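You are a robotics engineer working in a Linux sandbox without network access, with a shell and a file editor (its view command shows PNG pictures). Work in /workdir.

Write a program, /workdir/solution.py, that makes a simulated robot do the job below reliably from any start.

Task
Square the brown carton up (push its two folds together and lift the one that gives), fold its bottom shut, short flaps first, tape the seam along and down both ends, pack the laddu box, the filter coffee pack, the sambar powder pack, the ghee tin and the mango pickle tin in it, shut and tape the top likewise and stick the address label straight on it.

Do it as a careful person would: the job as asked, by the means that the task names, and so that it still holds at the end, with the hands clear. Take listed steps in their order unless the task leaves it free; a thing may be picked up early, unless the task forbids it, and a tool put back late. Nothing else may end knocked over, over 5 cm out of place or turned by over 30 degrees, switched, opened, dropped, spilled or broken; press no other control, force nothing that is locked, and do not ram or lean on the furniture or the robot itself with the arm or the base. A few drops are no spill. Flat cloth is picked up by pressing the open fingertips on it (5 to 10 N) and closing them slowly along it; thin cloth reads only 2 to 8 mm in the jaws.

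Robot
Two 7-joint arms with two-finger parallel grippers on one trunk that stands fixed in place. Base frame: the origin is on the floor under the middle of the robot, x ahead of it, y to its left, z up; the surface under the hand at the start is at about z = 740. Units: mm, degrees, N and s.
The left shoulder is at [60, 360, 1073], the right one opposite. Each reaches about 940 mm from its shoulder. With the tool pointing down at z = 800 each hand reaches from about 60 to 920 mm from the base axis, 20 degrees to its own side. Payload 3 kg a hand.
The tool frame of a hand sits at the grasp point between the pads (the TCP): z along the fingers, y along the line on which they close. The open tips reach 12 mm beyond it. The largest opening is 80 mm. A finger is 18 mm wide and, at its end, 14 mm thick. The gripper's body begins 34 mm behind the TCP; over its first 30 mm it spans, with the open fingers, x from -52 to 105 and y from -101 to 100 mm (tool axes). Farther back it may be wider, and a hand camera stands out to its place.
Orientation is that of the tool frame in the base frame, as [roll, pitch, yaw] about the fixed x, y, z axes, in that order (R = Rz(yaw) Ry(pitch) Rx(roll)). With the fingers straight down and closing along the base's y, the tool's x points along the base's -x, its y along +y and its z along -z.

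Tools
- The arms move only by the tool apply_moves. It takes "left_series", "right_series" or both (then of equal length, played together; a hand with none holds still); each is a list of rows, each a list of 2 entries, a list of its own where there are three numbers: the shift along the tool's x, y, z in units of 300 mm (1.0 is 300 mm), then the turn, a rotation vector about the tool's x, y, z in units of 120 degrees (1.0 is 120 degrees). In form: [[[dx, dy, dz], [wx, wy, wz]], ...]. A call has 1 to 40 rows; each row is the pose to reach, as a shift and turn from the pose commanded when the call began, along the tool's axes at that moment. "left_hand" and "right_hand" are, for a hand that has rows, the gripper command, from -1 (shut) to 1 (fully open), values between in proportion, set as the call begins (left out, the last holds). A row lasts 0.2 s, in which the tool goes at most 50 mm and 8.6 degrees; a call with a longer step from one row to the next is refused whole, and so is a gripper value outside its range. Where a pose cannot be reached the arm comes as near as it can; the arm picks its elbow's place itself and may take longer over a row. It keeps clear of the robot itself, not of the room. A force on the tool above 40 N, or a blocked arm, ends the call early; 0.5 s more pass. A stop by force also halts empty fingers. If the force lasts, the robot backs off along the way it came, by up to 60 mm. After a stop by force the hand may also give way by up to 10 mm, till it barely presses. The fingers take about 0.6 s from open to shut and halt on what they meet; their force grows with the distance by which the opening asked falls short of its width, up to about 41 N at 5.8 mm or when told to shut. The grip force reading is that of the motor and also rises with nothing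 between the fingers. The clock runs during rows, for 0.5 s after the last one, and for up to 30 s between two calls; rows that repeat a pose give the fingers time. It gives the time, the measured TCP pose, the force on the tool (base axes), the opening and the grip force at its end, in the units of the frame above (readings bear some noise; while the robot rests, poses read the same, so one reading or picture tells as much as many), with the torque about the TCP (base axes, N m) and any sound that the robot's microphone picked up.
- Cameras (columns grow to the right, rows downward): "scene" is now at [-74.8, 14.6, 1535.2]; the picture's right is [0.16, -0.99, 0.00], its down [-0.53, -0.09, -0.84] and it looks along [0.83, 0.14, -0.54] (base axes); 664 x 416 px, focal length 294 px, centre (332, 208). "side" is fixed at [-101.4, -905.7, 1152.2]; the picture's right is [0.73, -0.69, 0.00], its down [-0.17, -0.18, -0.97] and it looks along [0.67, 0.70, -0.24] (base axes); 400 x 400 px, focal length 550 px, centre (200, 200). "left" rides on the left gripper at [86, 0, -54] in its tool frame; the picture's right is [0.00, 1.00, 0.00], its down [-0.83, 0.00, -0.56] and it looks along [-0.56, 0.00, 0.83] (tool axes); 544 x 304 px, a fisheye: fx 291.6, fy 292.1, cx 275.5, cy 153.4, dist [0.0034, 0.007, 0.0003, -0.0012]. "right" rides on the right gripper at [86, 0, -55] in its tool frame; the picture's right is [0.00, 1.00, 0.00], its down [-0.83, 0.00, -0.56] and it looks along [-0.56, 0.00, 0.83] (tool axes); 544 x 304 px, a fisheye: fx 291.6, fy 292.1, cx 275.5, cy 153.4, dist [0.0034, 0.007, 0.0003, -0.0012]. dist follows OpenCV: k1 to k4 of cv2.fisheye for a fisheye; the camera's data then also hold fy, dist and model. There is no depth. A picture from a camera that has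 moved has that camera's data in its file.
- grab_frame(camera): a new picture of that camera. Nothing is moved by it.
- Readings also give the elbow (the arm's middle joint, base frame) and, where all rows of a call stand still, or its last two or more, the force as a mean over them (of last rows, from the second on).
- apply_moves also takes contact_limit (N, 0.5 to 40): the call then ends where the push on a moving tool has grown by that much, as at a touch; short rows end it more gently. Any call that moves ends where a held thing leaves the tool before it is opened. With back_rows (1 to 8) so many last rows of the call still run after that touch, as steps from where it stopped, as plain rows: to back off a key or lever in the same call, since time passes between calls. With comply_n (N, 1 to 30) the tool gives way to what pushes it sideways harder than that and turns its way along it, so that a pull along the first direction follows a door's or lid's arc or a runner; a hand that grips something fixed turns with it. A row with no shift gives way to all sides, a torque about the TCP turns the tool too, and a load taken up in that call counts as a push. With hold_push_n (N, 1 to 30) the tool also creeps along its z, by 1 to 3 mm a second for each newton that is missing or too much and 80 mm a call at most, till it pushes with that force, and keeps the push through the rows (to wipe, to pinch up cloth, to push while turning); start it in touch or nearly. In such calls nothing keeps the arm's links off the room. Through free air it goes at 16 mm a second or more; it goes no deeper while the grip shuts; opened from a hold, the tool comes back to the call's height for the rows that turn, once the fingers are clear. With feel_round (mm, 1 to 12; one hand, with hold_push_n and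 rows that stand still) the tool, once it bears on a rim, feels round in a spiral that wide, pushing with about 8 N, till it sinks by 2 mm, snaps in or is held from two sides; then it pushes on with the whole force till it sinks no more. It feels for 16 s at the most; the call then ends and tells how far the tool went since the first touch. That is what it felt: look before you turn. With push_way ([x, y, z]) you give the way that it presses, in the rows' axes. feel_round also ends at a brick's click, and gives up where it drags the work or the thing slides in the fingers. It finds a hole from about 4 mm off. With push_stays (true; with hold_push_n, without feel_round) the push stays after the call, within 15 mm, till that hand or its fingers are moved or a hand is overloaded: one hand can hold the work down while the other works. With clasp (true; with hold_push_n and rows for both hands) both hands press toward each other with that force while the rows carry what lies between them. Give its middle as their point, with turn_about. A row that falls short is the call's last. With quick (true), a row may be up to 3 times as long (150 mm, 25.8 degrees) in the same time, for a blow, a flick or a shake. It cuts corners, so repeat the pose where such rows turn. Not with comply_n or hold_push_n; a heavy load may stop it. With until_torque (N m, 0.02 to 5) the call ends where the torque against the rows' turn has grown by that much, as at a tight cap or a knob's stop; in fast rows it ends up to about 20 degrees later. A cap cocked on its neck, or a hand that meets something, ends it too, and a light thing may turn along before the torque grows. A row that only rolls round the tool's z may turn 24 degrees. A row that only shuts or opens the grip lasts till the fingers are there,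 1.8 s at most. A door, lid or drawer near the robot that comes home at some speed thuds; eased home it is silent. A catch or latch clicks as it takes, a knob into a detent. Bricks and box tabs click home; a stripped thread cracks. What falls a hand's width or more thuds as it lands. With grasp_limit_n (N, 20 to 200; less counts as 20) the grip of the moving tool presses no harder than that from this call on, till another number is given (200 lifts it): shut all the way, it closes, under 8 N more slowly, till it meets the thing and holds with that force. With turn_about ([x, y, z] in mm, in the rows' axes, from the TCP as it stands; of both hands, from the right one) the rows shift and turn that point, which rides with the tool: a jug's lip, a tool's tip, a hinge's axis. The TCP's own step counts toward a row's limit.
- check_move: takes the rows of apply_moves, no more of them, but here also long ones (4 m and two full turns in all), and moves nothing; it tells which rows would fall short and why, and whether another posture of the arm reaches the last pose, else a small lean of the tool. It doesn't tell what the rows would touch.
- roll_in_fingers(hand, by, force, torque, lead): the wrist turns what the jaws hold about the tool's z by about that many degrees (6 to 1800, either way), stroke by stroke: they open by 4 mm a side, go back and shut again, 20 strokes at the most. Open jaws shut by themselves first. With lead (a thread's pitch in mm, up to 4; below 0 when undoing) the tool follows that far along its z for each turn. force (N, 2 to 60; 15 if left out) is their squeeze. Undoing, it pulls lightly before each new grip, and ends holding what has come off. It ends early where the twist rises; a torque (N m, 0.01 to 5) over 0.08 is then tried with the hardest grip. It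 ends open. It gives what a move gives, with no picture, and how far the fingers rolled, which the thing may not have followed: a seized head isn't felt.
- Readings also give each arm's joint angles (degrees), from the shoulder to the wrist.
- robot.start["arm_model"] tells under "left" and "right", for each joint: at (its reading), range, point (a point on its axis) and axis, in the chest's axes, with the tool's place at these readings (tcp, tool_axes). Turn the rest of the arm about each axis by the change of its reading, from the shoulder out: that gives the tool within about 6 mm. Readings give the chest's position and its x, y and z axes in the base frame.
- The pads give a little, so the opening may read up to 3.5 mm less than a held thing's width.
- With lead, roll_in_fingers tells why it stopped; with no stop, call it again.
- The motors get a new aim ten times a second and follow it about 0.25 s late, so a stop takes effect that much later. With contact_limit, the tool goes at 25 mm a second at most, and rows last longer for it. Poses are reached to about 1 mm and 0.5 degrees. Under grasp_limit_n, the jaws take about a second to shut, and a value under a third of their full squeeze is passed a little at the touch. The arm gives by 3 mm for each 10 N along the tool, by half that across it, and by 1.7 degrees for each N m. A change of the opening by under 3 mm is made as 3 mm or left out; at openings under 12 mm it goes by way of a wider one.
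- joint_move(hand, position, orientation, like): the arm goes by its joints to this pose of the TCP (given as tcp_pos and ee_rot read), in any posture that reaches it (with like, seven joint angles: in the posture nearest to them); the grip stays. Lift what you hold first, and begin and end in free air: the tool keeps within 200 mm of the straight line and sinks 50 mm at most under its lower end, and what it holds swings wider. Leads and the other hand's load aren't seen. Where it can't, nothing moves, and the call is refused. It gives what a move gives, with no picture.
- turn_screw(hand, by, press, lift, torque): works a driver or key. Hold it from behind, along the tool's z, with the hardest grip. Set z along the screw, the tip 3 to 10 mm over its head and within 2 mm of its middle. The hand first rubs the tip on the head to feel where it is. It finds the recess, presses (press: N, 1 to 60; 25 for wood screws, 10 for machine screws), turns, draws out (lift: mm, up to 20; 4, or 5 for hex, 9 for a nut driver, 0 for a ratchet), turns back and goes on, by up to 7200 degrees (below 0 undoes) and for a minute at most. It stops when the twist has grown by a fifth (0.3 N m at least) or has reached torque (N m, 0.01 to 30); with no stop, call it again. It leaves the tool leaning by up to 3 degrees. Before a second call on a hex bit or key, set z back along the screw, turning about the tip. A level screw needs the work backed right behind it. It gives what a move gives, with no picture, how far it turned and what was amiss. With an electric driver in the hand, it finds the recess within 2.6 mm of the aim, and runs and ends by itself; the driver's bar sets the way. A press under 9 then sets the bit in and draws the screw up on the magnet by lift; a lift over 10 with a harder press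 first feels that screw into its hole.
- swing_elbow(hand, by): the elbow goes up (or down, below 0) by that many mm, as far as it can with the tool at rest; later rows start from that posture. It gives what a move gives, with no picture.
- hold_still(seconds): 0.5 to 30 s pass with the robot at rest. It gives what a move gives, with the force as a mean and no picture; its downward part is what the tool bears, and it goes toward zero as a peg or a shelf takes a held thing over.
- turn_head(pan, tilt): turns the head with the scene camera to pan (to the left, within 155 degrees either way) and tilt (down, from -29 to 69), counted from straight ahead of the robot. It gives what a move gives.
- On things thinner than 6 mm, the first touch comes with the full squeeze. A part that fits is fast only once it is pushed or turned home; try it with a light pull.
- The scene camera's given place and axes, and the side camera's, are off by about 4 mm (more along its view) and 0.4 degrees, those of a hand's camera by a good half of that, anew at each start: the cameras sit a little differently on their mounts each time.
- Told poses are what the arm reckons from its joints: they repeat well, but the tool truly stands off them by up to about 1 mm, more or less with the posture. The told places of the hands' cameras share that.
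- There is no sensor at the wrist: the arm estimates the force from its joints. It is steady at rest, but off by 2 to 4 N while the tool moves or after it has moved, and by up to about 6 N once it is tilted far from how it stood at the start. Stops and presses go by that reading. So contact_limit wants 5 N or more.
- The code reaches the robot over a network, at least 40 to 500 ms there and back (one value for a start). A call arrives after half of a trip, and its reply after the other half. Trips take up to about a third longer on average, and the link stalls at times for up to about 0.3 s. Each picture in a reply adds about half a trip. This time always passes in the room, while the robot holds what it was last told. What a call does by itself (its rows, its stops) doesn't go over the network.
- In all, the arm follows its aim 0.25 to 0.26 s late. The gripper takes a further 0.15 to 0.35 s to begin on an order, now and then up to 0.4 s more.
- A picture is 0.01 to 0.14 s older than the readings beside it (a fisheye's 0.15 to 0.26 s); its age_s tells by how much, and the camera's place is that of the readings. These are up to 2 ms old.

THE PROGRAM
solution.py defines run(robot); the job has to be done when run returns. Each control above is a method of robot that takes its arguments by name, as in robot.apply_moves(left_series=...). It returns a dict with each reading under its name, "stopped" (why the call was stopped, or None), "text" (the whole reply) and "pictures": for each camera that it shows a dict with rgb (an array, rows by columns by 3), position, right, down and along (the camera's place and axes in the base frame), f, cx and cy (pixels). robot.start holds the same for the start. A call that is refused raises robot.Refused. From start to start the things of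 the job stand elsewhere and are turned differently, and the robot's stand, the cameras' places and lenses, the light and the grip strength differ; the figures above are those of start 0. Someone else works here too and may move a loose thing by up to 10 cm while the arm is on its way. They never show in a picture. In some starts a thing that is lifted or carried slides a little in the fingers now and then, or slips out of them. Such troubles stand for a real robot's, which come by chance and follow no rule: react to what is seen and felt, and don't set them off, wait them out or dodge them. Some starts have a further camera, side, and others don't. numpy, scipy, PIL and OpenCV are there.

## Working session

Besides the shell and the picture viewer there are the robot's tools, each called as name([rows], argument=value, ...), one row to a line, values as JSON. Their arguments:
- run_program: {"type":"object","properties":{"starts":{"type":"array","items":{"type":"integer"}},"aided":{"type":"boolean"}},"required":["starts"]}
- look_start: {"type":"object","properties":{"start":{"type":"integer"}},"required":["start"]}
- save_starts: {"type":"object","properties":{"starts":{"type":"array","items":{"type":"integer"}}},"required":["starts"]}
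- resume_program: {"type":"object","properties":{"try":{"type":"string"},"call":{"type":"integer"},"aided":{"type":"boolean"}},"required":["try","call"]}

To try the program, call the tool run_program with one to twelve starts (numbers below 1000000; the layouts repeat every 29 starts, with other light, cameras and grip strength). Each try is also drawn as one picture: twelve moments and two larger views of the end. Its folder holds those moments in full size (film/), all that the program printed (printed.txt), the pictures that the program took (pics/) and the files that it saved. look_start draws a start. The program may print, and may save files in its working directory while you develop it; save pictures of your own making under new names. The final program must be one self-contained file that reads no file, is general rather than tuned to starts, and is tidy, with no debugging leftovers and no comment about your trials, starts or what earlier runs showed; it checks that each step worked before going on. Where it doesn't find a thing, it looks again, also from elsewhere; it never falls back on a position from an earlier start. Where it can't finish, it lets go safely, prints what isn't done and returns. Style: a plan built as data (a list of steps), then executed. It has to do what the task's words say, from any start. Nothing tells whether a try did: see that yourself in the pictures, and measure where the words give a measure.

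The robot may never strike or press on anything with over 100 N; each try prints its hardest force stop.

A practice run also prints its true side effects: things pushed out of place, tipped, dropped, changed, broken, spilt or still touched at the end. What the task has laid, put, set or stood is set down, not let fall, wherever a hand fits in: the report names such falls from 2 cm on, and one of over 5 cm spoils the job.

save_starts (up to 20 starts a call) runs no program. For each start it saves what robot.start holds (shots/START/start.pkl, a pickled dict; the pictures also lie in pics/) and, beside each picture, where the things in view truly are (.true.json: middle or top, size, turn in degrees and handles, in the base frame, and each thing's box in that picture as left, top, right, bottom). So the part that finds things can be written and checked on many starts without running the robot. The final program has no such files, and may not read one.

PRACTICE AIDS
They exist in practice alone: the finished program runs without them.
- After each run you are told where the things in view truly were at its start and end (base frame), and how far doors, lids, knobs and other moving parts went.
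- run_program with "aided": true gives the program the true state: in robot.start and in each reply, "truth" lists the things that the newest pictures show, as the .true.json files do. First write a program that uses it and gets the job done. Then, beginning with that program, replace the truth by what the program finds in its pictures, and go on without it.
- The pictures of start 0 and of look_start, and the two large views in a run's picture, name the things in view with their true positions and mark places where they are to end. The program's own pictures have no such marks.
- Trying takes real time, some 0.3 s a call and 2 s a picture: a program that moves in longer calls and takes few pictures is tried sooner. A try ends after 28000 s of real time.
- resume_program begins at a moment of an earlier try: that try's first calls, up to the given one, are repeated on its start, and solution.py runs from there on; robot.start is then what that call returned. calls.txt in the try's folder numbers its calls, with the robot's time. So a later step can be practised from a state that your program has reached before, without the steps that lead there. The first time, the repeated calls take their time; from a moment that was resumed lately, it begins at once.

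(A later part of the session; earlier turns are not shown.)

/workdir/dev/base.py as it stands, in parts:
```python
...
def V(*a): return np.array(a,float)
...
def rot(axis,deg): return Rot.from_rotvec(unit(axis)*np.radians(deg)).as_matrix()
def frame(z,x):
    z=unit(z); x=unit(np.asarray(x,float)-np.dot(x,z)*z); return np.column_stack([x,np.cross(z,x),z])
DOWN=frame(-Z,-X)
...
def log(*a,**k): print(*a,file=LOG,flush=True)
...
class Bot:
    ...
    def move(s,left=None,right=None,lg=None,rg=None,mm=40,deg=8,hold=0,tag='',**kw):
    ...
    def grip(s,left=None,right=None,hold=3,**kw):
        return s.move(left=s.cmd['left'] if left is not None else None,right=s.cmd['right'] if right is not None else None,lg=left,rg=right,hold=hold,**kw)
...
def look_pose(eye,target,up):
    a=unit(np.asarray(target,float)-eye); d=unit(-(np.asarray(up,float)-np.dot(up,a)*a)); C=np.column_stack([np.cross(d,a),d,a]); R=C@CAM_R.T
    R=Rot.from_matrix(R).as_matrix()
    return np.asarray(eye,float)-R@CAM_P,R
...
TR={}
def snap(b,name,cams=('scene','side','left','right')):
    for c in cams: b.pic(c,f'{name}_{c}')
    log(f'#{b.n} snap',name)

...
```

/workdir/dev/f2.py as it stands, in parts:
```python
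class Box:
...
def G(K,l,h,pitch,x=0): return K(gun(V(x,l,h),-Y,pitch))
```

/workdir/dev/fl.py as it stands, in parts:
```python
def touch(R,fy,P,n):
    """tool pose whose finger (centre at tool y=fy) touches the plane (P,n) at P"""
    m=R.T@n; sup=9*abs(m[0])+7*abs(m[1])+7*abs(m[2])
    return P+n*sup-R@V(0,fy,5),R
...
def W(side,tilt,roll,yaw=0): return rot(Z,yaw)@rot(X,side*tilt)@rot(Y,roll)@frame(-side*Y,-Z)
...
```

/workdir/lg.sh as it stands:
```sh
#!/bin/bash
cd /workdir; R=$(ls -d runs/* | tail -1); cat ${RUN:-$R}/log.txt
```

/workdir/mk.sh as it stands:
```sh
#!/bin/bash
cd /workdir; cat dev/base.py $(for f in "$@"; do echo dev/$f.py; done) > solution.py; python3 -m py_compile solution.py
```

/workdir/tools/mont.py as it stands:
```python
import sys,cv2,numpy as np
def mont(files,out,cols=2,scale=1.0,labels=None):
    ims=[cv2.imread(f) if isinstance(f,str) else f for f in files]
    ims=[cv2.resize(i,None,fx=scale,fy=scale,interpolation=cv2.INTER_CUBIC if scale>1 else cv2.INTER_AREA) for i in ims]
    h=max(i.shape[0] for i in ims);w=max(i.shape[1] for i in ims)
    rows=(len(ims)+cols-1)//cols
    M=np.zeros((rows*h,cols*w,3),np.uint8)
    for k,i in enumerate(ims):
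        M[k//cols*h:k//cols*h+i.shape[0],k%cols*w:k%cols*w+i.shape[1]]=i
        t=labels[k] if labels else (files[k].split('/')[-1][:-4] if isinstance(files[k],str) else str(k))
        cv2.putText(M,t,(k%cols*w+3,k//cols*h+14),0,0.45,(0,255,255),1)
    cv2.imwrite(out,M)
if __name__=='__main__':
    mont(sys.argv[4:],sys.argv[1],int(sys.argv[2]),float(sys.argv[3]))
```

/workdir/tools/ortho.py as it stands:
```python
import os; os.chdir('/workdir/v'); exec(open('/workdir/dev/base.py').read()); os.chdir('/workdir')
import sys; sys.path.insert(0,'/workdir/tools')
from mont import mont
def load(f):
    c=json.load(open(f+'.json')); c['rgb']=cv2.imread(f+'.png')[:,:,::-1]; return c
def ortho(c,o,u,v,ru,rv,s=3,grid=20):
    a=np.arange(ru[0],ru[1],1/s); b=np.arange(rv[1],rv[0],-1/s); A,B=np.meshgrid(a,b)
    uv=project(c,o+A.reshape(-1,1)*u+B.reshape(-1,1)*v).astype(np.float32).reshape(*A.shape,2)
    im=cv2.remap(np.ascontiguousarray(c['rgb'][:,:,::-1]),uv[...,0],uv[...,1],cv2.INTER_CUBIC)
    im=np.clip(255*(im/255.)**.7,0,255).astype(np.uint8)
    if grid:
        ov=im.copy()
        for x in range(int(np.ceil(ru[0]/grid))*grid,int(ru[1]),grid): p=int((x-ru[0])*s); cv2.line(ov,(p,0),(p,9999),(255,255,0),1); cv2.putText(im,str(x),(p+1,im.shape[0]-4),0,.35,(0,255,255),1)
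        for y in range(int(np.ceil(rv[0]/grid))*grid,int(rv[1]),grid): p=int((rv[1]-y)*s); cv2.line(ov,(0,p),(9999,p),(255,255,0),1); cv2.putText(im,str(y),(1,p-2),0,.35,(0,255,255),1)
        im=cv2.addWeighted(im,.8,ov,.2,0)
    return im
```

View /workdir/v/a.png

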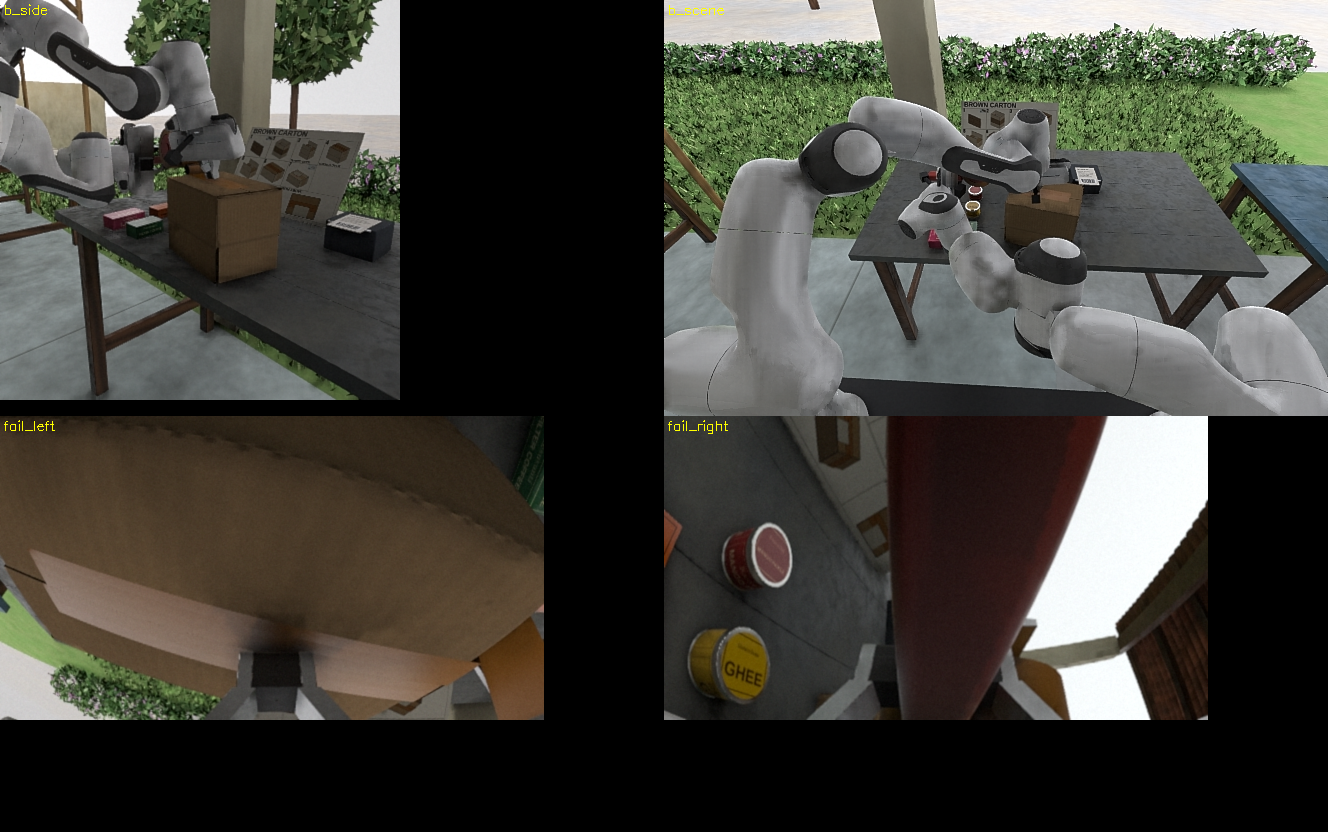

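```bash
cd /workdir; cat > dev/e11.py <<'E'
def run(robot):
    b=Bot(robot); K=Box(V(666,-114,0),-13,916.5); b.showq=True
    b.move(left=(V(600,480,1150),DOWN),lg=0)
    b.move(right=[G(K,110,16,45),G(K,134,14,35),G(K,134,-8,25)],mm=10,deg=5)
    R=rot(V(.6,.8,0),-5)@rot(Z,-55)@DOWN
    B=lambda h,l=15: (K((V(0,l,14+h),R))[0],R)
    b.move(left=[(V(600,400,1280),R),(V(650,50,1260),R)]); log(b.last['right_elbow'],b.last['left_elbow'])
    b.move(left=[B(200),B(20)],mm=25); log(b.last['right_elbow'],b.last['left_elbow'])
    b.move(left=B(-8),mm=4)
    b.move(right=G(K,120,-8,25),mm=3)
    snap(b,'a',('side','scene'))
    b.move(right=G(K,120,-30,25),mm=4)
    b.move(right=G(K,120,-55,25),mm=4); log(b.last['right_elbow'],b.last['left_elbow'])
    b.move(right=G(K,135,-55,25),mm=4)
    b.move(left=[B(200),(V(650,50,1260),R),(V(600,480,1280),R)])
    for l,p in ((140,40),(150,55),(165,70),(180,85),(200,85),(220,85)): b.move(right=G(K,l,-55,p),mm=10)
    b.move(right=G(K,220,150,85)); b.move(right=G(K,-200,150,85))
    b.move(left=K(touch(W(1,30,0),0,V(0,230,-20),Z)))
    snap(b,'c',('side','scene','left'))
E
./mk.sh sq fl f2 e11
```

```text
(no output)
```

resume_program(try="runs/029_start19", call=72, aided=true)

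```text
start 19: the program ran to its end; ended at 207 s after 24 calls; force stops 0; side effects: parcel gun is still touched; picture: runs/033_start19/film.png
truly, at the start (base frame, mm): brown carton middle [715.0, -65.0, 742.0], turned -90.0 degrees; laddu box middle [630.0, 240.0, 757.0], turned 2.0 degrees; brown carton inside top [670.0, -65.0, 818.0], turned -90.0 degrees; filter coffee pack middle [630.0, 130.0, 758.0], turned 2.0 degrees; sambar powder pack middle [775.0, 240.0, 755.0], turned 2.0 degrees; ghee tin middle [755.0, 135.0, 760.0], turned -90.0 degrees; mango pickle tin middle [850.0, 135.0, 760.0], turned -90.0 degrees; address label middle [920.0, -310.0, 815.0], turned -90.0 degrees; brown carton back bottom flap middle [626.0, -215.0, 751.0], turned to 0.0 degrees (shut 90.0, open 0.0); brown carton right bottom flap middle [630.0, -250.0, 744.0], turned to -0.0 degrees (shut 90.0, open 0.0); brown carton back wall middle [715.0, -215.0, 751.0], turned to 178.0 degrees (shut 90.0, open 0.0); brown carton right wall middle [715.0, -251.0, 744.0], turned to 2.0 degrees (shut 90.0, open 0.0); brown carton back top flap middle [804.0, -215.0, 751.0], turned to 0.0 degrees (shut 90.0, open 0.0); brown carton front bottom flap middle [626.0, -65.0, 742.0], turned to 0.0 degrees (shut 90.0, open 0.0); brown carton left bottom flap middle [630.0, -30.0, 748.0], turned to 0.0 degrees (shut 90.0, open 0.0); red tape gun middle [744.0, -496.0, 769.0], turned 10.0 degrees
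truly, at the end (base frame, mm): brown carton middle [591.0, -96.0, 866.0], turned -103.0 degrees; laddu box middle [630.0, 240.0, 757.0], turned 2.0 degrees; brown carton inside top [666.0, -114.0, 911.0], turned -103.0 degrees; filter coffee pack middle [630.0, 132.0, 758.0], turned 2.0 degrees; sambar powder pack middle [775.0, 240.0, 755.0], turned 2.0 degrees; ghee tin middle [755.0, 135.0, 760.0], turned -90.0 degrees; mango pickle tin middle [850.0, 135.0, 760.0], turned -90.0 degrees; address label middle [920.0, -310.0, 815.0], turned -90.0 degrees; red tape gun middle [613.0, -345.0, 1212.0], turned -101.0 degrees; brown carton left wall middle [691.0, -6.0, 866.0], turned to 88.7 degrees (shut 90.0, open 0.0); brown carton left bottom flap middle [682.0, -43.0, 913.0], turned to 90.0 degrees (shut 90.0, open 0.0); brown carton left top flap middle [691.0, -6.0, 782.0], turned to 0.0 degrees (shut 90.0, open 0.0); brown carton front bottom flap middle [628.0, -105.0, 917.0], turned to 90.3 degrees (shut 90.0, open 0.0); brown carton back bottom flap middle [703.0, -126.0, 917.0], turned to 90.2 degrees (shut 90.0, open 0.0); brown carton back wall middle [740.0, -134.0, 866.0], turned to 91.3 degrees (shut 90.0, open 0.0); brown carton front top flap middle [592.0, -97.0, 778.0], turned to 1.7 degrees (shut 90.0, open 0.0)
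truly, parts that move: brown carton back bottom flap turns from 90 (shut) to 0 (open) degrees: 0 at the start, 0 to 90.2 on the way, 90.2 at the end; brown carton right bottom flap turns from 90 (shut) to 0 (open) degrees: -0 at the start, -0 to 90 on the way, 90 at the end; brown carton back wall turns from 90 (shut) to 0 (open) degrees: 178 at the start, 91.3 to 178 on the way, 91.3 at the end; brown carton right wall turns from 90 (shut) to 0 (open) degrees: 2 at the start, 2 to 88.7 on the way, 88.7 at the end; brown carton back top flap turns from 90 (shut) to 0 (open) degrees: 0 at the start, 0 to 0 on the way, 0 at the end; brown carton front bottom flap turns from 90 (shut) to 0 (open) degrees: 0 at the start, 0 to 90.3 on the way, 90.3 at the end; brown carton left bottom flap turns from 90 (shut) to 0 (open) degrees: 0 at the start, 0 to 90 on the way, 90 at the end; brown carton left wall turns from 90 (shut) to 0 (open) degrees: 88.7 at the start, 88.7 to 88.7 on the way, 88.7 at the end
```

```bash
cd /workdir; ./lg.sh | cut -c1-250 | sed 's/bbf=90 fbf=90 lbf=90 lw=89 rbf=90//'; R=$(ls -d runs/*|tail -1); python3 tools/mont.py v/a.png 3 1 $R/a_side.png $(ls $R/c_left.png $R/c_scene.png $R/fail_left.png 2>/dev/null)
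```

```text
resumed /workdir/runs/029_start19/states.pkl 70
#71  L[599,481,1150] w0.0 q[-57,-2,44,109,2,73,-14] | C[591, -96, 866] y-103 t90  
#72  R[728,160,1013] F[-3,2,-5] q[40,59,17,60,-108,78,-129] | C[591, -96, 866] y-103 t90  
#73  L[651,51,1260] F[-2,2,2] q[-10,29,56,64,-25,94,-15] | C[591, -96, 866] y-103 t90  
[283.0, -140.9, 1168.0] [262.0, 324.1, 1326.9]
#74  L[670,-99,950] q[7,54,47,71,-41,66,0] | C[591, -96, 866] y-103 t90  
[283.0, -140.9, 1168.0] [339.0, 265.0, 1214.0]
#75  L[671,-100,931] e[1,0,9]/0 F[0,3,15] q[7,55,46,72,-41,64,0] | C[593, -97, 866] y-103 t90  
#76  R[724,148,1013] e[-1,2,0]/1 F[-1,6,-6] q[39,56,17,65,-108,78,-126] | C[592, -97, 866] y-103 t90  
    ['heard: rip']
#78 snap a
#79  R[724,148,992] e[-2,2,1]/1 F[-1,3,-7] q[38,58,19,64,-110,79,-125] | C[592, -97, 866] y-103 t90  
    ['heard: rip']
#80  R[725,148,966] e[-1,2,0]/1 F[0,4,-6] q[39,61,18,63,-110,79,-123] | C[592, -97, 866] y-103 t90  
    ['heard: rip']
[289.1, -144.0, 1160.0] [341.9, 263.9, 1207.0]
#81  R[729,160,966] F[-1,-1,-6] q[40,64,18,57,-110,79,-127] | C[592, -97, 866] y-103 t90  
#82  L[599,480,1281] q[-57,-3,41,91,6,88,-70] | C[591, -96, 866] y-103 t90 bbf=90 fbf=90 ftf=2 lbf=90 lw=89 
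#83  R[722,134,1000] F[0,2,-5] q[36,53,19,71,-109,76,-110] | C[591, -96, 866] y-103 t90  
#84  R[716,105,1025] F[-2,0,-6] q[32,44,20,82,-108,72,-93] | C[591, -96, 866] y-103 t90  
#85  R[709,76,1039] F[-2,0,-6] q[28,37,21,90,-109,68,-77] | C[591, -96, 866] y-103 t90  
#86  R[702,44,1040] F[-2,1,-6] q[24,32,21,99,-111,64,-58] | C[591, -96, 866] y-103 t90  
#87  R[706,64,1040] F[-3,0,-6] q[26,34,21,94,-111,65,-60] | C[591, -96, 866] y-103 t90  
#88  R[710,84,1040] F[-2,-1,-7] q[27,37,21,90,-110,66,-62] | C[591, -96, 866] y-103 t90  
    ['heard: snap']
#89  R[711,84,1245] F[-2,1,-6] q[26,26,23,82,-97,62,-82] | C[591, -96, 866] y-103 t90  
#90  R[617,-326,1246] F[-2,-2,-6] q[0,-21,2,132,-124,19,-56] | C[591, -96, 866] y-103 t90 bbf=90 fbf=90 lbf=90 rbf=90 rw=89 
#91  L[718,114,910] q[-30,59,52,88,20,57,-109] | C[591, -96, 866] y-103 t90 bbf=90 fbf=90 ftf=2 lbf=90 lw=89 
#94 snap c
```

View /workdir/v/a.png

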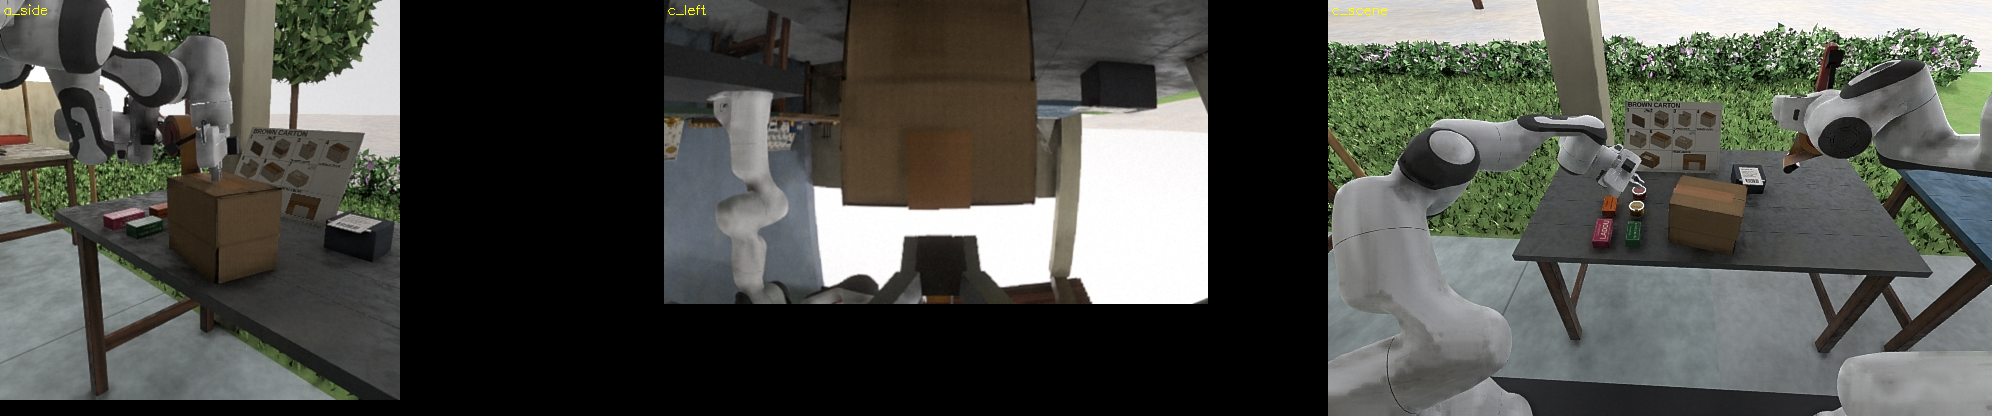

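```bash
cd /workdir; python3 tools/mont.py v/a.png 3 1.2 runs/004_start19/label_a.png runs/005_start19/label0.png runs/005_start19/label1.png; python3 tools/mont.py v/b.png 2 1.2 runs/005_start19/hand0.png runs/005_start19/hand1.png runs/005_start19/hand2.png runs/005_start19/hand3.png
```

```text
(no output)
```

View /workdir/v/a.png

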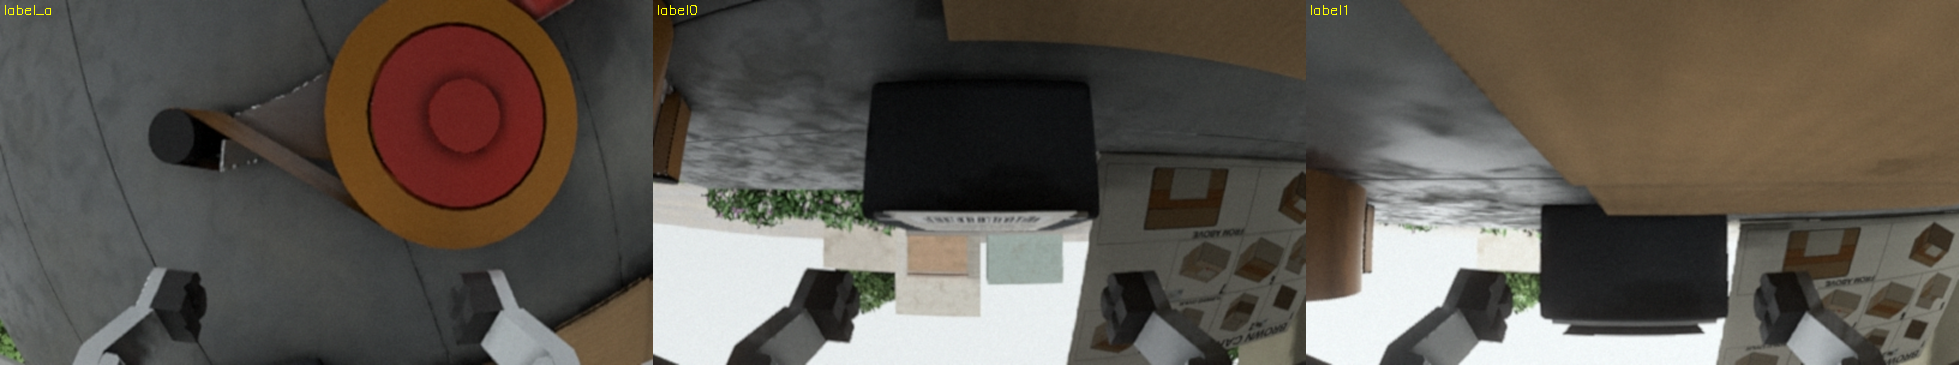

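View /workdir/v/b.png

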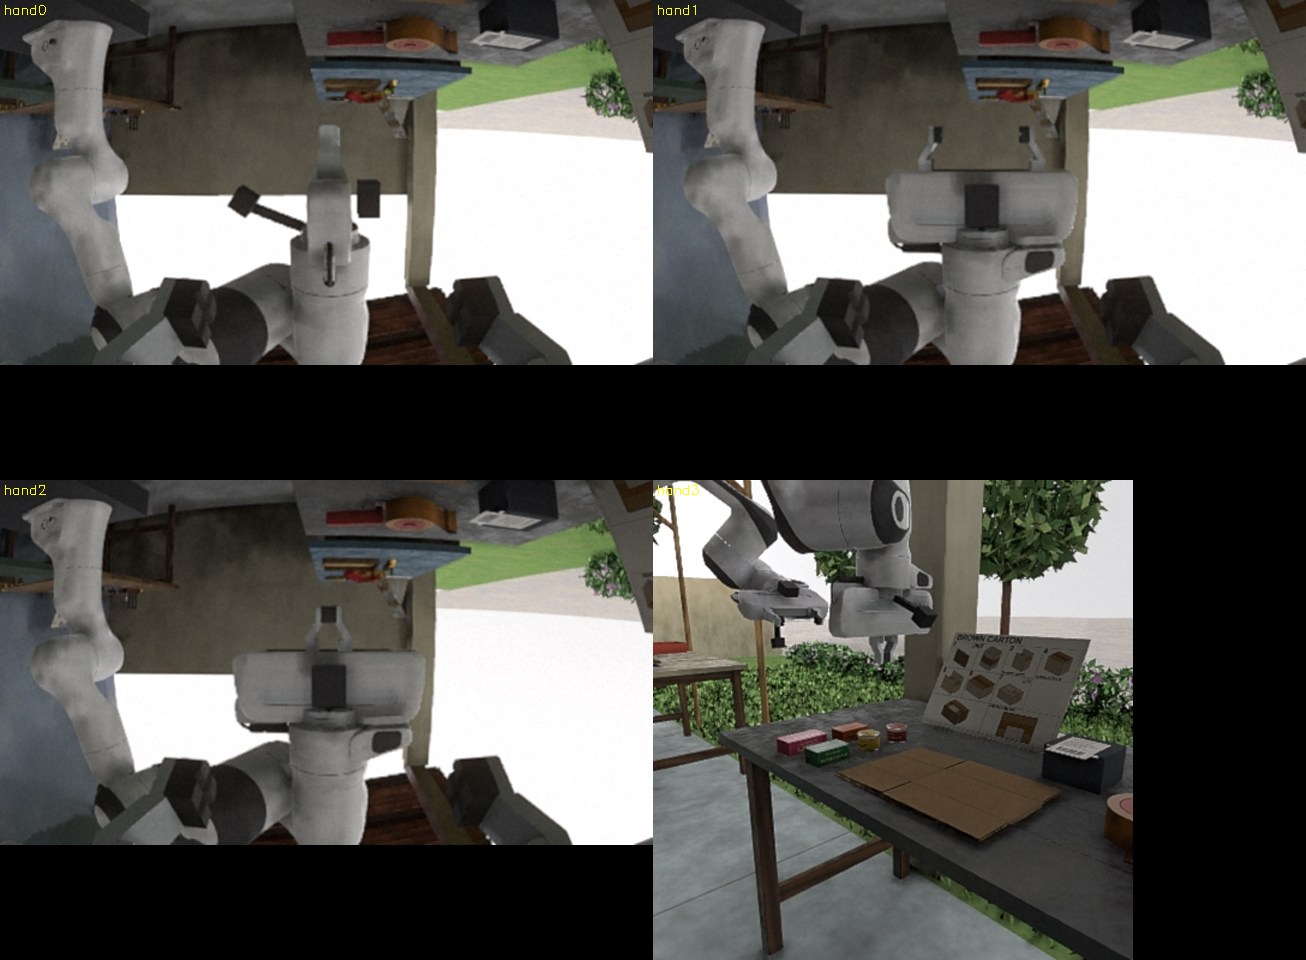

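```bash
cd /workdir; cat > dev/e12.py <<'E'
def lab(b):
    t=TR['address label']; log('   label',{k:v for k,v in t.items() if k not in('name','box')})
def LR(phi,yaw=0,s=1): 
    z=rot(Y,phi)@X; return rot(Z,yaw)@frame(z,-Y*s)
def run(robot):
    b=Bot(robot); b.showq=True
    b.move(left=look_pose(V(800,-80,900),V(880,-310,815),-Z),lg=0)
    R=LR(38); tip=V(880,-310,816); P=tip-12*R[:,2]
    b.move(right=[(V(720,-310,980),LR(60)),(P+V(-70,0,25),R)],rg=30); snap(b,'a',('left','right'))
    b.move(right=(P+V(-25,0,0),R),mm=10); b.move(right=(P,R),mm=4)
    b.grip(right=0); snap(b,'b',('left','right','side')); lab(b)
    b.move(right=(P+V(0,0,25),R),mm=4); snap(b,'c',('left','side')); lab(b)
    b.move(right=(P+V(-40,0,60),R),mm=4); snap(b,'d',('left','side')); lab(b)
    b.move(right=(P+V(-110,0,90),R),mm=6); snap(b,'e',('left','side','right')); lab(b)
E
./mk.sh sq fl f2 e12
```

```text
(no output)
```

run_program(starts=[19], aided=true)

```text
start 19: the program crashed; ended at 4 s after 5 calls; force stops 0; side effects: none; picture: runs/034_start19/film.png
truly, at the start (base frame, mm): brown carton middle [715.0, -65.0, 742.0], turned -90.0 degrees; laddu box middle [630.0, 240.0, 757.0], turned 2.0 degrees; brown carton inside top [670.0, -65.0, 818.0], turned -90.0 degrees; filter coffee pack middle [630.0, 130.0, 758.0], turned 2.0 degrees; sambar powder pack middle [775.0, 240.0, 755.0], turned 2.0 degrees; ghee tin middle [755.0, 135.0, 760.0], turned -90.0 degrees; mango pickle tin middle [850.0, 135.0, 760.0], turned -90.0 degrees; address label middle [920.0, -310.0, 815.0], turned -90.0 degrees; brown carton back bottom flap middle [626.0, -215.0, 751.0], turned to 0.0 degrees (shut 90.0, open 0.0); brown carton right bottom flap middle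 [630.0, -250.0, 744.0], turned to -0.0 degrees (shut 90.0, open 0.0); brown carton back wall middle [715.0, -215.0, 751.0], turned to 178.0 degrees (shut 90.0, open 0.0); brown carton right wall middle [715.0, -251.0, 744.0], turned to 2.0 degrees (shut 90.0, open 0.0); brown carton back top flap middle [804.0, -215.0, 751.0], turned to 0.0 degrees (shut 90.0, open 0.0); brown carton front bottom flap middle [626.0, -65.0, 742.0], turned to 0.0 degrees (shut 90.0, open 0.0); brown carton left bottom flap middle [630.0, -30.0, 748.0], turned to 0.0 degrees (shut 90.0, open 0.0); red tape gun middle [744.0, -496.0, 769.0], turned 10.0 degrees
truly, at the end (base frame, mm): laddu box middle [630.0, 240.0, 757.0], turned 2.0 degrees; brown carton inside top [670.0, -65.0, 818.0], turned -90.0 degrees; filter coffee pack middle [630.0, 130.0, 758.0], turned 2.0 degrees; sambar powder pack middle [775.0, 240.0, 755.0], turned 2.0 degrees; ghee tin middle [755.0, 135.0, 760.0], turned -90.0 degrees; mango pickle tin middle [850.0, 135.0, 760.0], turned -90.0 degrees; address label middle [920.0, -310.0, 815.0], turned -90.0 degrees; brown carton back top flap middle [804.0, -215.0, 751.0], turned to 0.0 degrees (shut 90.0, open 0.0); brown carton front top flap middle [804.0, -65.0, 742.0], turned to 0.0 degrees (shut 90.0, open 0.0); brown carton left top flap middle [800.0, -30.0, 748.0], turned to 0.0 degrees (shut 90.0, open 0.0); brown carton back wall middle [715.0, -215.0, 751.0], turned to 178.0 degrees (shut 90.0, open 0.0); brown carton left wall middle [715.0, -30.0, 748.0], turned to 2.0 degrees (shut 90.0, open 0.0); brown carton right wall middle [715.0, -251.0, 744.0], turned to 2.0 degrees (shut 90.0, open 0.0); brown carton back bottom flap middle [626.0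, -215.0, 751.0], turned to 0.0 degrees (shut 90.0, open 0.0); brown carton front bottom flap middle [626.0, -65.0, 742.0], turned to 0.0 degrees (shut 90.0, open 0.0); brown carton left bottom flap middle [630.0, -30.0, 748.0], turned to 0.0 degrees (shut 90.0, open 0.0)
truly, parts that move: brown carton back bottom flap turns from 90 (shut) to 0 (open) degrees: 0 at the start, 0 to 0 on the way, 0 at the end; brown carton right bottom flap turns from 90 (shut) to 0 (open) degrees: -0 at the start, -0 to -0 on the way, -0 at the end; brown carton back wall turns from 90 (shut) to 0 (open) degrees: 178 at the start, 178 to 178 on the way, 178 at the end; brown carton right wall turns from 90 (shut) to 0 (open) degrees: 2 at the start, 2 to 2 on the way, 2 at the end; brown carton back top flap turns from 90 (shut) to 0 (open) degrees: 0 at the start, 0 to 0 on the way, 0 at the end; brown carton front bottom flap turns from 90 (shut) to 0 (open) degrees: 0 at the start, 0 to 0 on the way, 0 at the end; brown carton left bottom flap turns from 90 (shut) to 0 (open) degrees: 0 at the start, 0 to 0 on the way, 0 at the end; brown carton front top flap turns from 90 (shut) to 0 (open) degrees: 0 at the start, 0 to 0 on the way, 0 at the end
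Traceback (most recent call last):
  File "solution.py", line 272, in run
    b.move(left=look_pose(V(800,-80,900),V(880,-310,815),-Z),lg=0)
    ~~~~~~^^^^^^^^^^^^^^^^^^^^^^^^^^^^^^^^^^^^^^^^^^^^^^^^^^^^^^^^
  File "solution.py", line 73, in move
    if 'out of reach' in r['text'] and s.strict: snap(s,'fail'); raise SystemError('reach')
                                                                 ^^^^^^^^^^^^^^^^^^^^^^^^^^
SystemError: reach
```

```bash
cd /workdir; ./lg.sh | cut -c1-250 | sed 's/C.715, -65, 742. y-90 t0 lw=2//'; R=$(ls -d runs/*|tail -1); python3 tools/mont.py v/a.png 3 1 $(ls $R/[a-e]_left.png $R/e_right.png $R/fail_side.png 2>/dev/null)
```

```text
#1  L[801,-134,916] e[-33,42,9]/7 w0.0 q[25,78,22,26,1,51,-40] |  
    ['left hand out of reach, approached as far as the arm can: row 14 (row 14: the arm is stretched; short by 15.0 mm and 2.0 degrees)']
#5 snap fail
```

View /workdir/v/a.png

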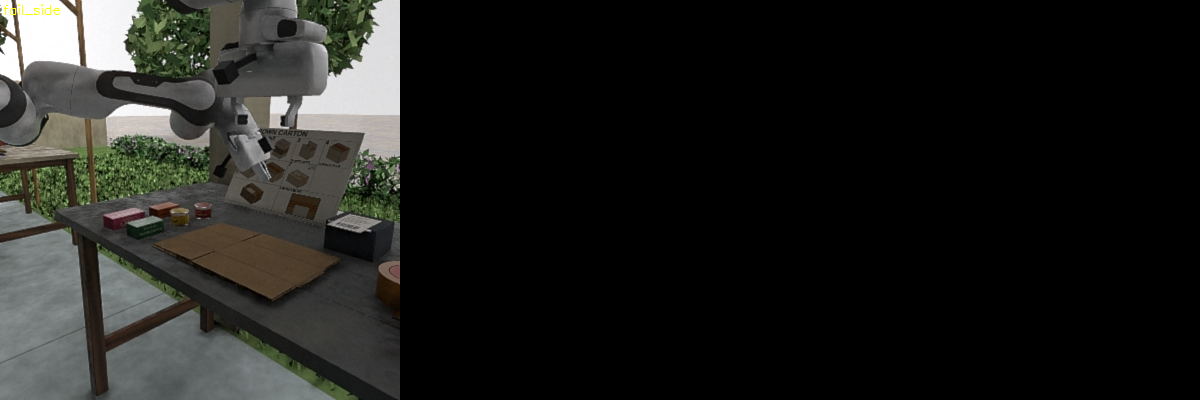

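```bash
cd /workdir; sed -i 's/look_pose(V(800,-80,900),V(880,-310,815),-Z)/look_pose(V(740,-40,860),V(880,-310,830),-Z)/; s/def LR(phi,yaw=0,s=1)/def LR(phi,yaw=0,s=-1)/' dev/e12.py; ./mk.sh sq fl f2 e12
```

```text
(no output)
```

run_program(starts=[19], aided=true)

```text
start 19: the program ran to its end; ended at 24 s after 20 calls; force stops 0; side effects: parcel label is still touched; picture: runs/035_start19/film.png
truly, at the start (base frame, mm): brown carton middle [715.0, -65.0, 742.0], turned -90.0 degrees; laddu box middle [630.0, 240.0, 757.0], turned 2.0 degrees; brown carton inside top [670.0, -65.0, 818.0], turned -90.0 degrees; filter coffee pack middle [630.0, 130.0, 758.0], turned 2.0 degrees; sambar powder pack middle [775.0, 240.0, 755.0], turned 2.0 degrees; ghee tin middle [755.0, 135.0, 760.0], turned -90.0 degrees; mango pickle tin middle [850.0, 135.0, 760.0], turned -90.0 degrees; address label middle [920.0, -310.0, 815.0], turned -90.0 degrees; brown carton back bottom flap middle [626.0, -215.0, 751.0], turned to 0.0 degrees (shut 90.0, open 0.0); brown carton right bottom flap middle [630.0, -250.0, 744.0], turned to -0.0 degrees (shut 90.0, open 0.0); brown carton back wall middle [715.0, -215.0, 751.0], turned to 178.0 degrees (shut 90.0, open 0.0); brown carton right wall middle [715.0, -251.0, 744.0], turned to 2.0 degrees (shut 90.0, open 0.0); brown carton back top flap middle [804.0, -215.0, 751.0], turned to 0.0 degrees (shut 90.0, open 0.0); brown carton front bottom flap middle [626.0, -65.0, 742.0], turned to 0.0 degrees (shut 90.0, open 0.0); brown carton left bottom flap middle [630.0, -30.0, 748.0], turned to 0.0 degrees (shut 90.0, open 0.0); red tape gun middle [744.0, -496.0, 769.0], turned 10.0 degrees
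truly, at the end (base frame, mm): laddu box middle [630.0, 240.0, 757.0], turned 2.0 degrees; brown carton inside top [670.0, -65.0, 818.0], turned -90.0 degrees; filter coffee pack middle [630.0, 130.0, 758.0], turned 2.0 degrees; sambar powder pack middle [775.0, 240.0, 755.0], turned 2.0 degrees; ghee tin middle [755.0, 135.0, 760.0], turned -90.0 degrees; mango pickle tin middle [850.0, 135.0, 760.0], turned -90.0 degrees; address label middle [796.0, -310.0, 874.0], turned -90.0 degrees; brown carton front top flap middle [804.0, -65.0, 742.0], turned to 0.0 degrees (shut 90.0, open 0.0); brown carton back top flap middle [804.0, -215.0, 751.0], turned to 0.0 degrees (shut 90.0, open 0.0); brown carton left top flap middle [800.0, -30.0, 748.0], turned to 0.0 degrees (shut 90.0, open 0.0); brown carton back wall middle [715.0, -215.0, 751.0], turned to 178.0 degrees (shut 90.0, open 0.0); brown carton right wall middle [715.0, -251.0, 744.0], turned to 2.0 degrees (shut 90.0, open 0.0); brown carton left wall middle [715.0, -30.0, 748.0], turned to 2.0 degrees (shut 90.0, open 0.0); brown carton right bottom flap middle [630.0, -250.0, 744.0], turned to -0.0 degrees (shut 90.0, open 0.0); brown carton front bottom flap middle [626.0, -65.0, 742.0], turned to 0.0 degrees (shut 90.0, open 0.0); brown carton back bottom flap middle [626.0, -215.0, 751.0], turned to 0.0 degrees (shut 90.0, open 0.0)
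truly, parts that move: brown carton back bottom flap turns from 90 (shut) to 0 (open) degrees: 0 at the start, 0 to 0 on the way, 0 at the end; brown carton right bottom flap turns from 90 (shut) to 0 (open) degrees: -0 at the start, -0 to -0 on the way, -0 at the end; brown carton back wall turns from 90 (shut) to 0 (open) degrees: 178 at the start, 178 to 178 on the way, 178 at the end; brown carton right wall turns from 90 (shut) to 0 (open) degrees: 2 at the start, 2 to 2 on the way, 2 at the end; brown carton back top flap turns from 90 (shut) to 0 (open) degrees: 0 at the start, 0 to 0 on the way, 0 at the end; brown carton front bottom flap turns from 90 (shut) to 0 (open) degrees: 0 at the start, 0 to 0 on the way, 0 at the end; brown carton left bottom flap turns from 90 (shut) to 0 (open) degrees: 0 at the start, 0 to 0 on the way, 0 at the end; brown carton front top flap turns from 90 (shut) to 0 (open) degrees: 0 at the start, 0 to 0 on the way, 0 at the end
```

```bash
cd /workdir; ./lg.sh | cut -c1-250 | sed 's/C.715, -65, 742. y-90 t0 lw=2//'; R=$(ls -d runs/*|tail -1); python3 tools/mont.py v/a.png 3 1 $(ls $R/[a-e]_left.png $R/e_right.png $R/fail_side.png 2>/dev/null)
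```

```text
#1  L[785,-125,892] F[-1,-2,3] w0.0 q[10,68,37,67,5,13,-54] |  
#2  R[801,-309,850] w30.6 q[10,48,-6,107,5,-27,93] |  
#4 snap a
#5  R[846,-309,824] F[-2,-2,-2] q[9,57,-5,94,6,-22,92] | lw=2 
#6  R[870,-310,823] q[9,61,-5,86,6,-18,92] | lw=2 
#7  R[873,-310,835] e[3,0,12]/2 F[0,-2,14] w0.3 q[9,60,-6,86,6,-20,92] | lw=2 
#10 snap b
   label {'centre': [915.0, -310.0, 838.0], 'size': [76.0, 114.0, 0.0], 'yaw': -90.0, 'tilt': 39, 'foot_top_z': [815.0, 861.0]}
#11  R[871,-310,849] q[9,57,-6,88,6,-17,92] | lw=2 
#13 snap c
   label {'centre': [919.0, -310.0, 833.0], 'size': [76.0, 114.0, 0.0], 'yaw': -90.0, 'tilt': 16, 'foot_top_z': [815.0, 851.0]}
#14  R[831,-309,883] q[10,47,-5,102,7,-21,90] | lw=2 
#16 snap d
   label {'centre': [872.0, -309.0, 850.0], 'size': [76.0, 114.0, 0.0], 'yaw': -90.0, 'tilt': 39, 'foot_top_z': [815.0, 885.0]}
#17  R[761,-309,914] q[13,35,-8,120,5,-27,93] | lw=2 
#20 snap e
   label {'centre': [796.0, -310.0, 874.0], 'size': [76.0, 114.0, 0.0], 'yaw': -90.0, 'tilt': 50, 'foot_top_z': [833.0, 916.0]}
```

View /workdir/v/a.png

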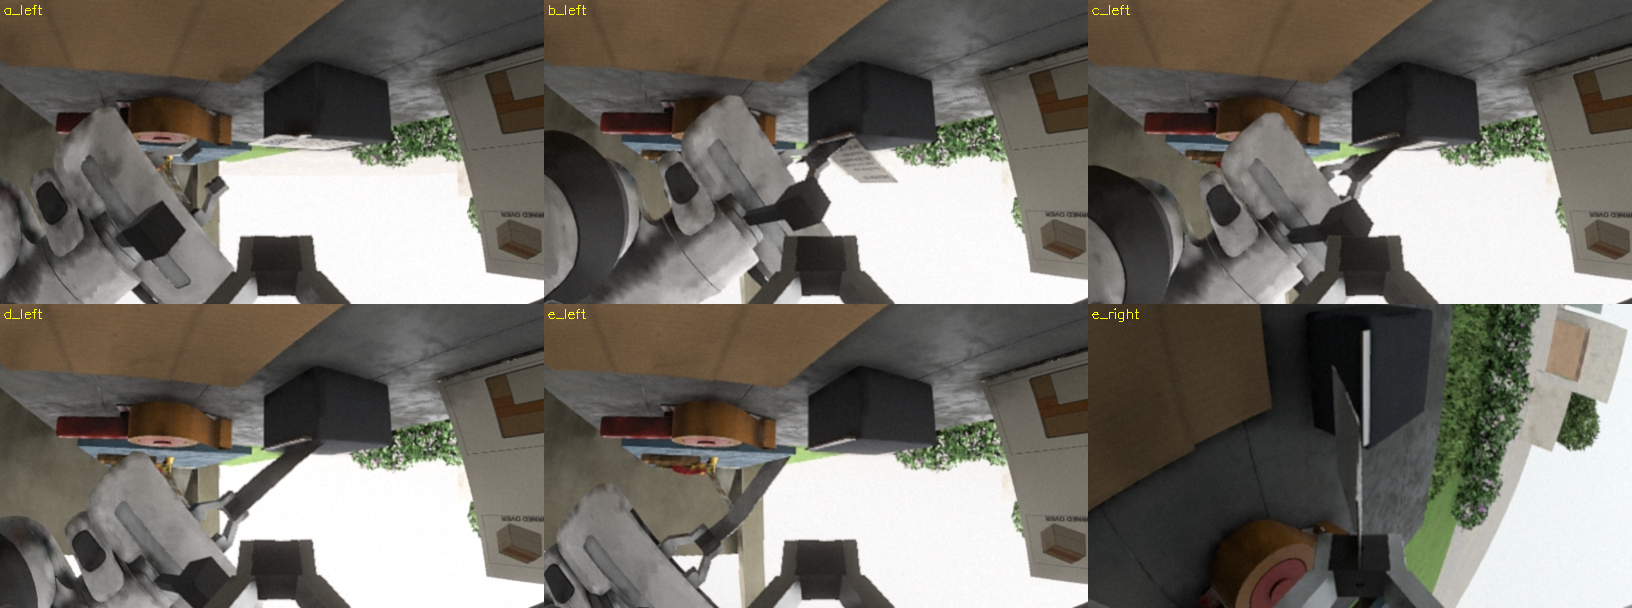

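```bash
cd /workdir; python3 - <<'E'
import json,pickle,glob,numpy as np
for s in list(range(0,17))+[28]:
    T={}
    for f in glob.glob(f'shots/{s}/pics/*.true.json'):
        for t in json.load(open(f))['things']: T[t['name']]=t
    st=pickle.load(open(f'shots/{s}/start.pkl','rb'))
    o=f"{s:2d} "
    for n,k in (('brown carton','C'),('red tape gun','G'),('address label','A'),('laddu box','la'),('filter coffee pack','co'),('sambar powder pack','sa'),('ghee tin','gh'),('mango pickle tin','ma')):
        t=T.get(n)
        if not t: o+=k+' -- '; continue
        c=t['handles'][0] if k=='G' else t['centre']
        o+=f"{k} {c[0]:.0f},{c[1]:.0f}"+(f",{t['yaw']+(90 if k in 'CA' else 0):.0f}" if k not in('gh','ma') else '')+' '
    print(o,'z',T['brown carton']['foot_top_z'][0] if 'brown carton' in T else '', 'S' if 'side' in st['pictures'] else '-',np.round(st['chest position']).astype(int).tolist())
E
```

```text
 0 C 691,-83,-13 G -- A 912,-229,-17 la 623,234,3 co 640,134,-11 sa 863,215,23 gh 741,135 ma 884,97  z 740.0 S [0, 0, 1073]
 1 C 692,-106,13 G -- A 894,-286,4 la 633,288,5 co 658,123,-9 sa 823,266,-9 gh 758,144 ma 868,174  z 740.0 S [0, 0, 1073]
 2 C 678,-86,7 G -- A 901,-281,-28 la 645,296,11 co 660,121,-2 sa 839,240,-23 gh 753,148 ma 843,135  z 740.0 S [0, 0, 1073]
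 3 C 735,-113,-33 G -- A 897,-261,2 la 655,303,23 co 652,180,-22 sa 797,273,-3 gh 795,98 ma 866,195  z 740.0 S [0, 0, 1073]
 4 C 671,-128,2 G -- A 963,-311,-28 la 702,211,-15 co 702,62,18 sa 827,226,-6 gh 804,50 ma 881,113  z 740.0 S [0, 0, 1073]
 5 C 678,-94,-6 G -- A 914,-191,-17 la 629,221,-1 co 651,107,5 sa 868,180,28 gh 756,130 ma 889,64  z 740.0 S [0, 0, 1073]
 6 C 699,-58,-15 G -- A 959,-299,-14 la 612,271,4 co 630,131,6 sa 757,293,-29 gh 782,161 ma 879,143  z 740.0 S [0, 0, 1073]
 7 C 690,-77,-15 G -- A 897,-246,-4 la 640,273,21 co 645,107,4 sa 819,269,-13 gh 747,169 ma 841,146  z 740.0 S [0, 0, 1073]
 8 C 707,-99,-18 G -- A 944,-317,20 la 622,257,33 co 617,112,15 sa 824,225,23 gh 766,112 ma 852,111  z 740.0 S [0, 0, 1073]
 9 C 744,-97,-30 G -- A 903,-305,8 la 657,213,-1 co 613,106,-2 sa 813,245,-13 gh 715,109 ma 843,130  z 740.0 S [0, 0, 1073]
10 C 719,-102,-21 G -- A 914,-266,-16 la 612,207,2 co 662,105,-3 sa 751,248,13 gh 760,122 ma 834,119  z 740.0 S [0, 0, 1073]
11 C 711,-82,-10 G -- A 929,-324,14 la 632,244,-22 co 650,126,24 sa 850,185,-13 gh 764,86 ma 842,85  z 740.0 S [0, 0, 1073]
12 C 729,-115,-14 G -- A 891,-285,-5 la 624,279,-32 co 612,155,-26 sa 771,253,-9 gh 762,81 ma 854,137  z 740.0 S [0, 0, 1073]
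13 C 650,-264,25 G -- A 914,-451,-13 la 649,26,18 co 606,-88,-13 sa 790,79,-3 gh 768,-72 ma 887,-29  z 740.0 S [0, 0, 1073]
14 C 656,-82,16 G -- A 946,-286,-2 la 638,293,16 co 636,132,-25 sa 809,205,-29 gh 756,110 ma 831,88  z 740.0 S [0, 0, 1073]
15 C 715,-65,0 G -- A 920,-310,0 la 630,240,2 co 630,130,2 sa 775,240,2 gh 755,135 ma 850,135  z 740.0 S [0, 0, 1073]
16 C 715,-65,0 G -- A 920,-310,0 la 630,240,2 co 630,130,2 sa 775,240,2 gh 755,135 ma 850,135  z 740.0 S [0, 0, 1073]
28 C 715,-65,0 G -- A 920,-310,0 la 630,240,2 co 630,130,2 sa 775,240,2 gh 755,135 ma 850,135  z 740.0 S [0, 0, 1073]
```

```bash
cd /workdir; python3 - <<'E'
import json,pickle,glob,numpy as np
for s in list(range(0,29)):
    T={}
    for f in glob.glob(f'shots/{s}/pics/*.true.json'):
        for t in json.load(open(f))['things']: T[t['name']]=t
    print(s,[(n,t['handles'][0][:2],t['yaw']) for n,t in T.items() if 'gun' in n],end='; ')
E
python3 - <<'E'
exec(open('/workdir/tools/ortho.py').read())
ims=[]
for s in range(16):
    c=load(f'shots/{s}/pics/000_scene'); im=ortho(c,V(0,0,745),-Y,X,(-450,800),(480,1150),s=.36,grid=0); ims.append(im)
mont(ims,'v/a.png',4)
E
```

```text
0 []; 1 []; 2 []; 3 []; 4 []; 5 []; 6 []; 7 []; 8 []; 9 []; 10 []; 11 []; 12 []; 13 []; 14 []; 15 []; 16 []; 17 []; 18 []; 19 [('red tape gun', [655.0, -530.0], 10.0)]; 20 []; 21 []; 22 []; 23 []; 24 []; 25 []; 26 []; 27 []; 28 []; 
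```

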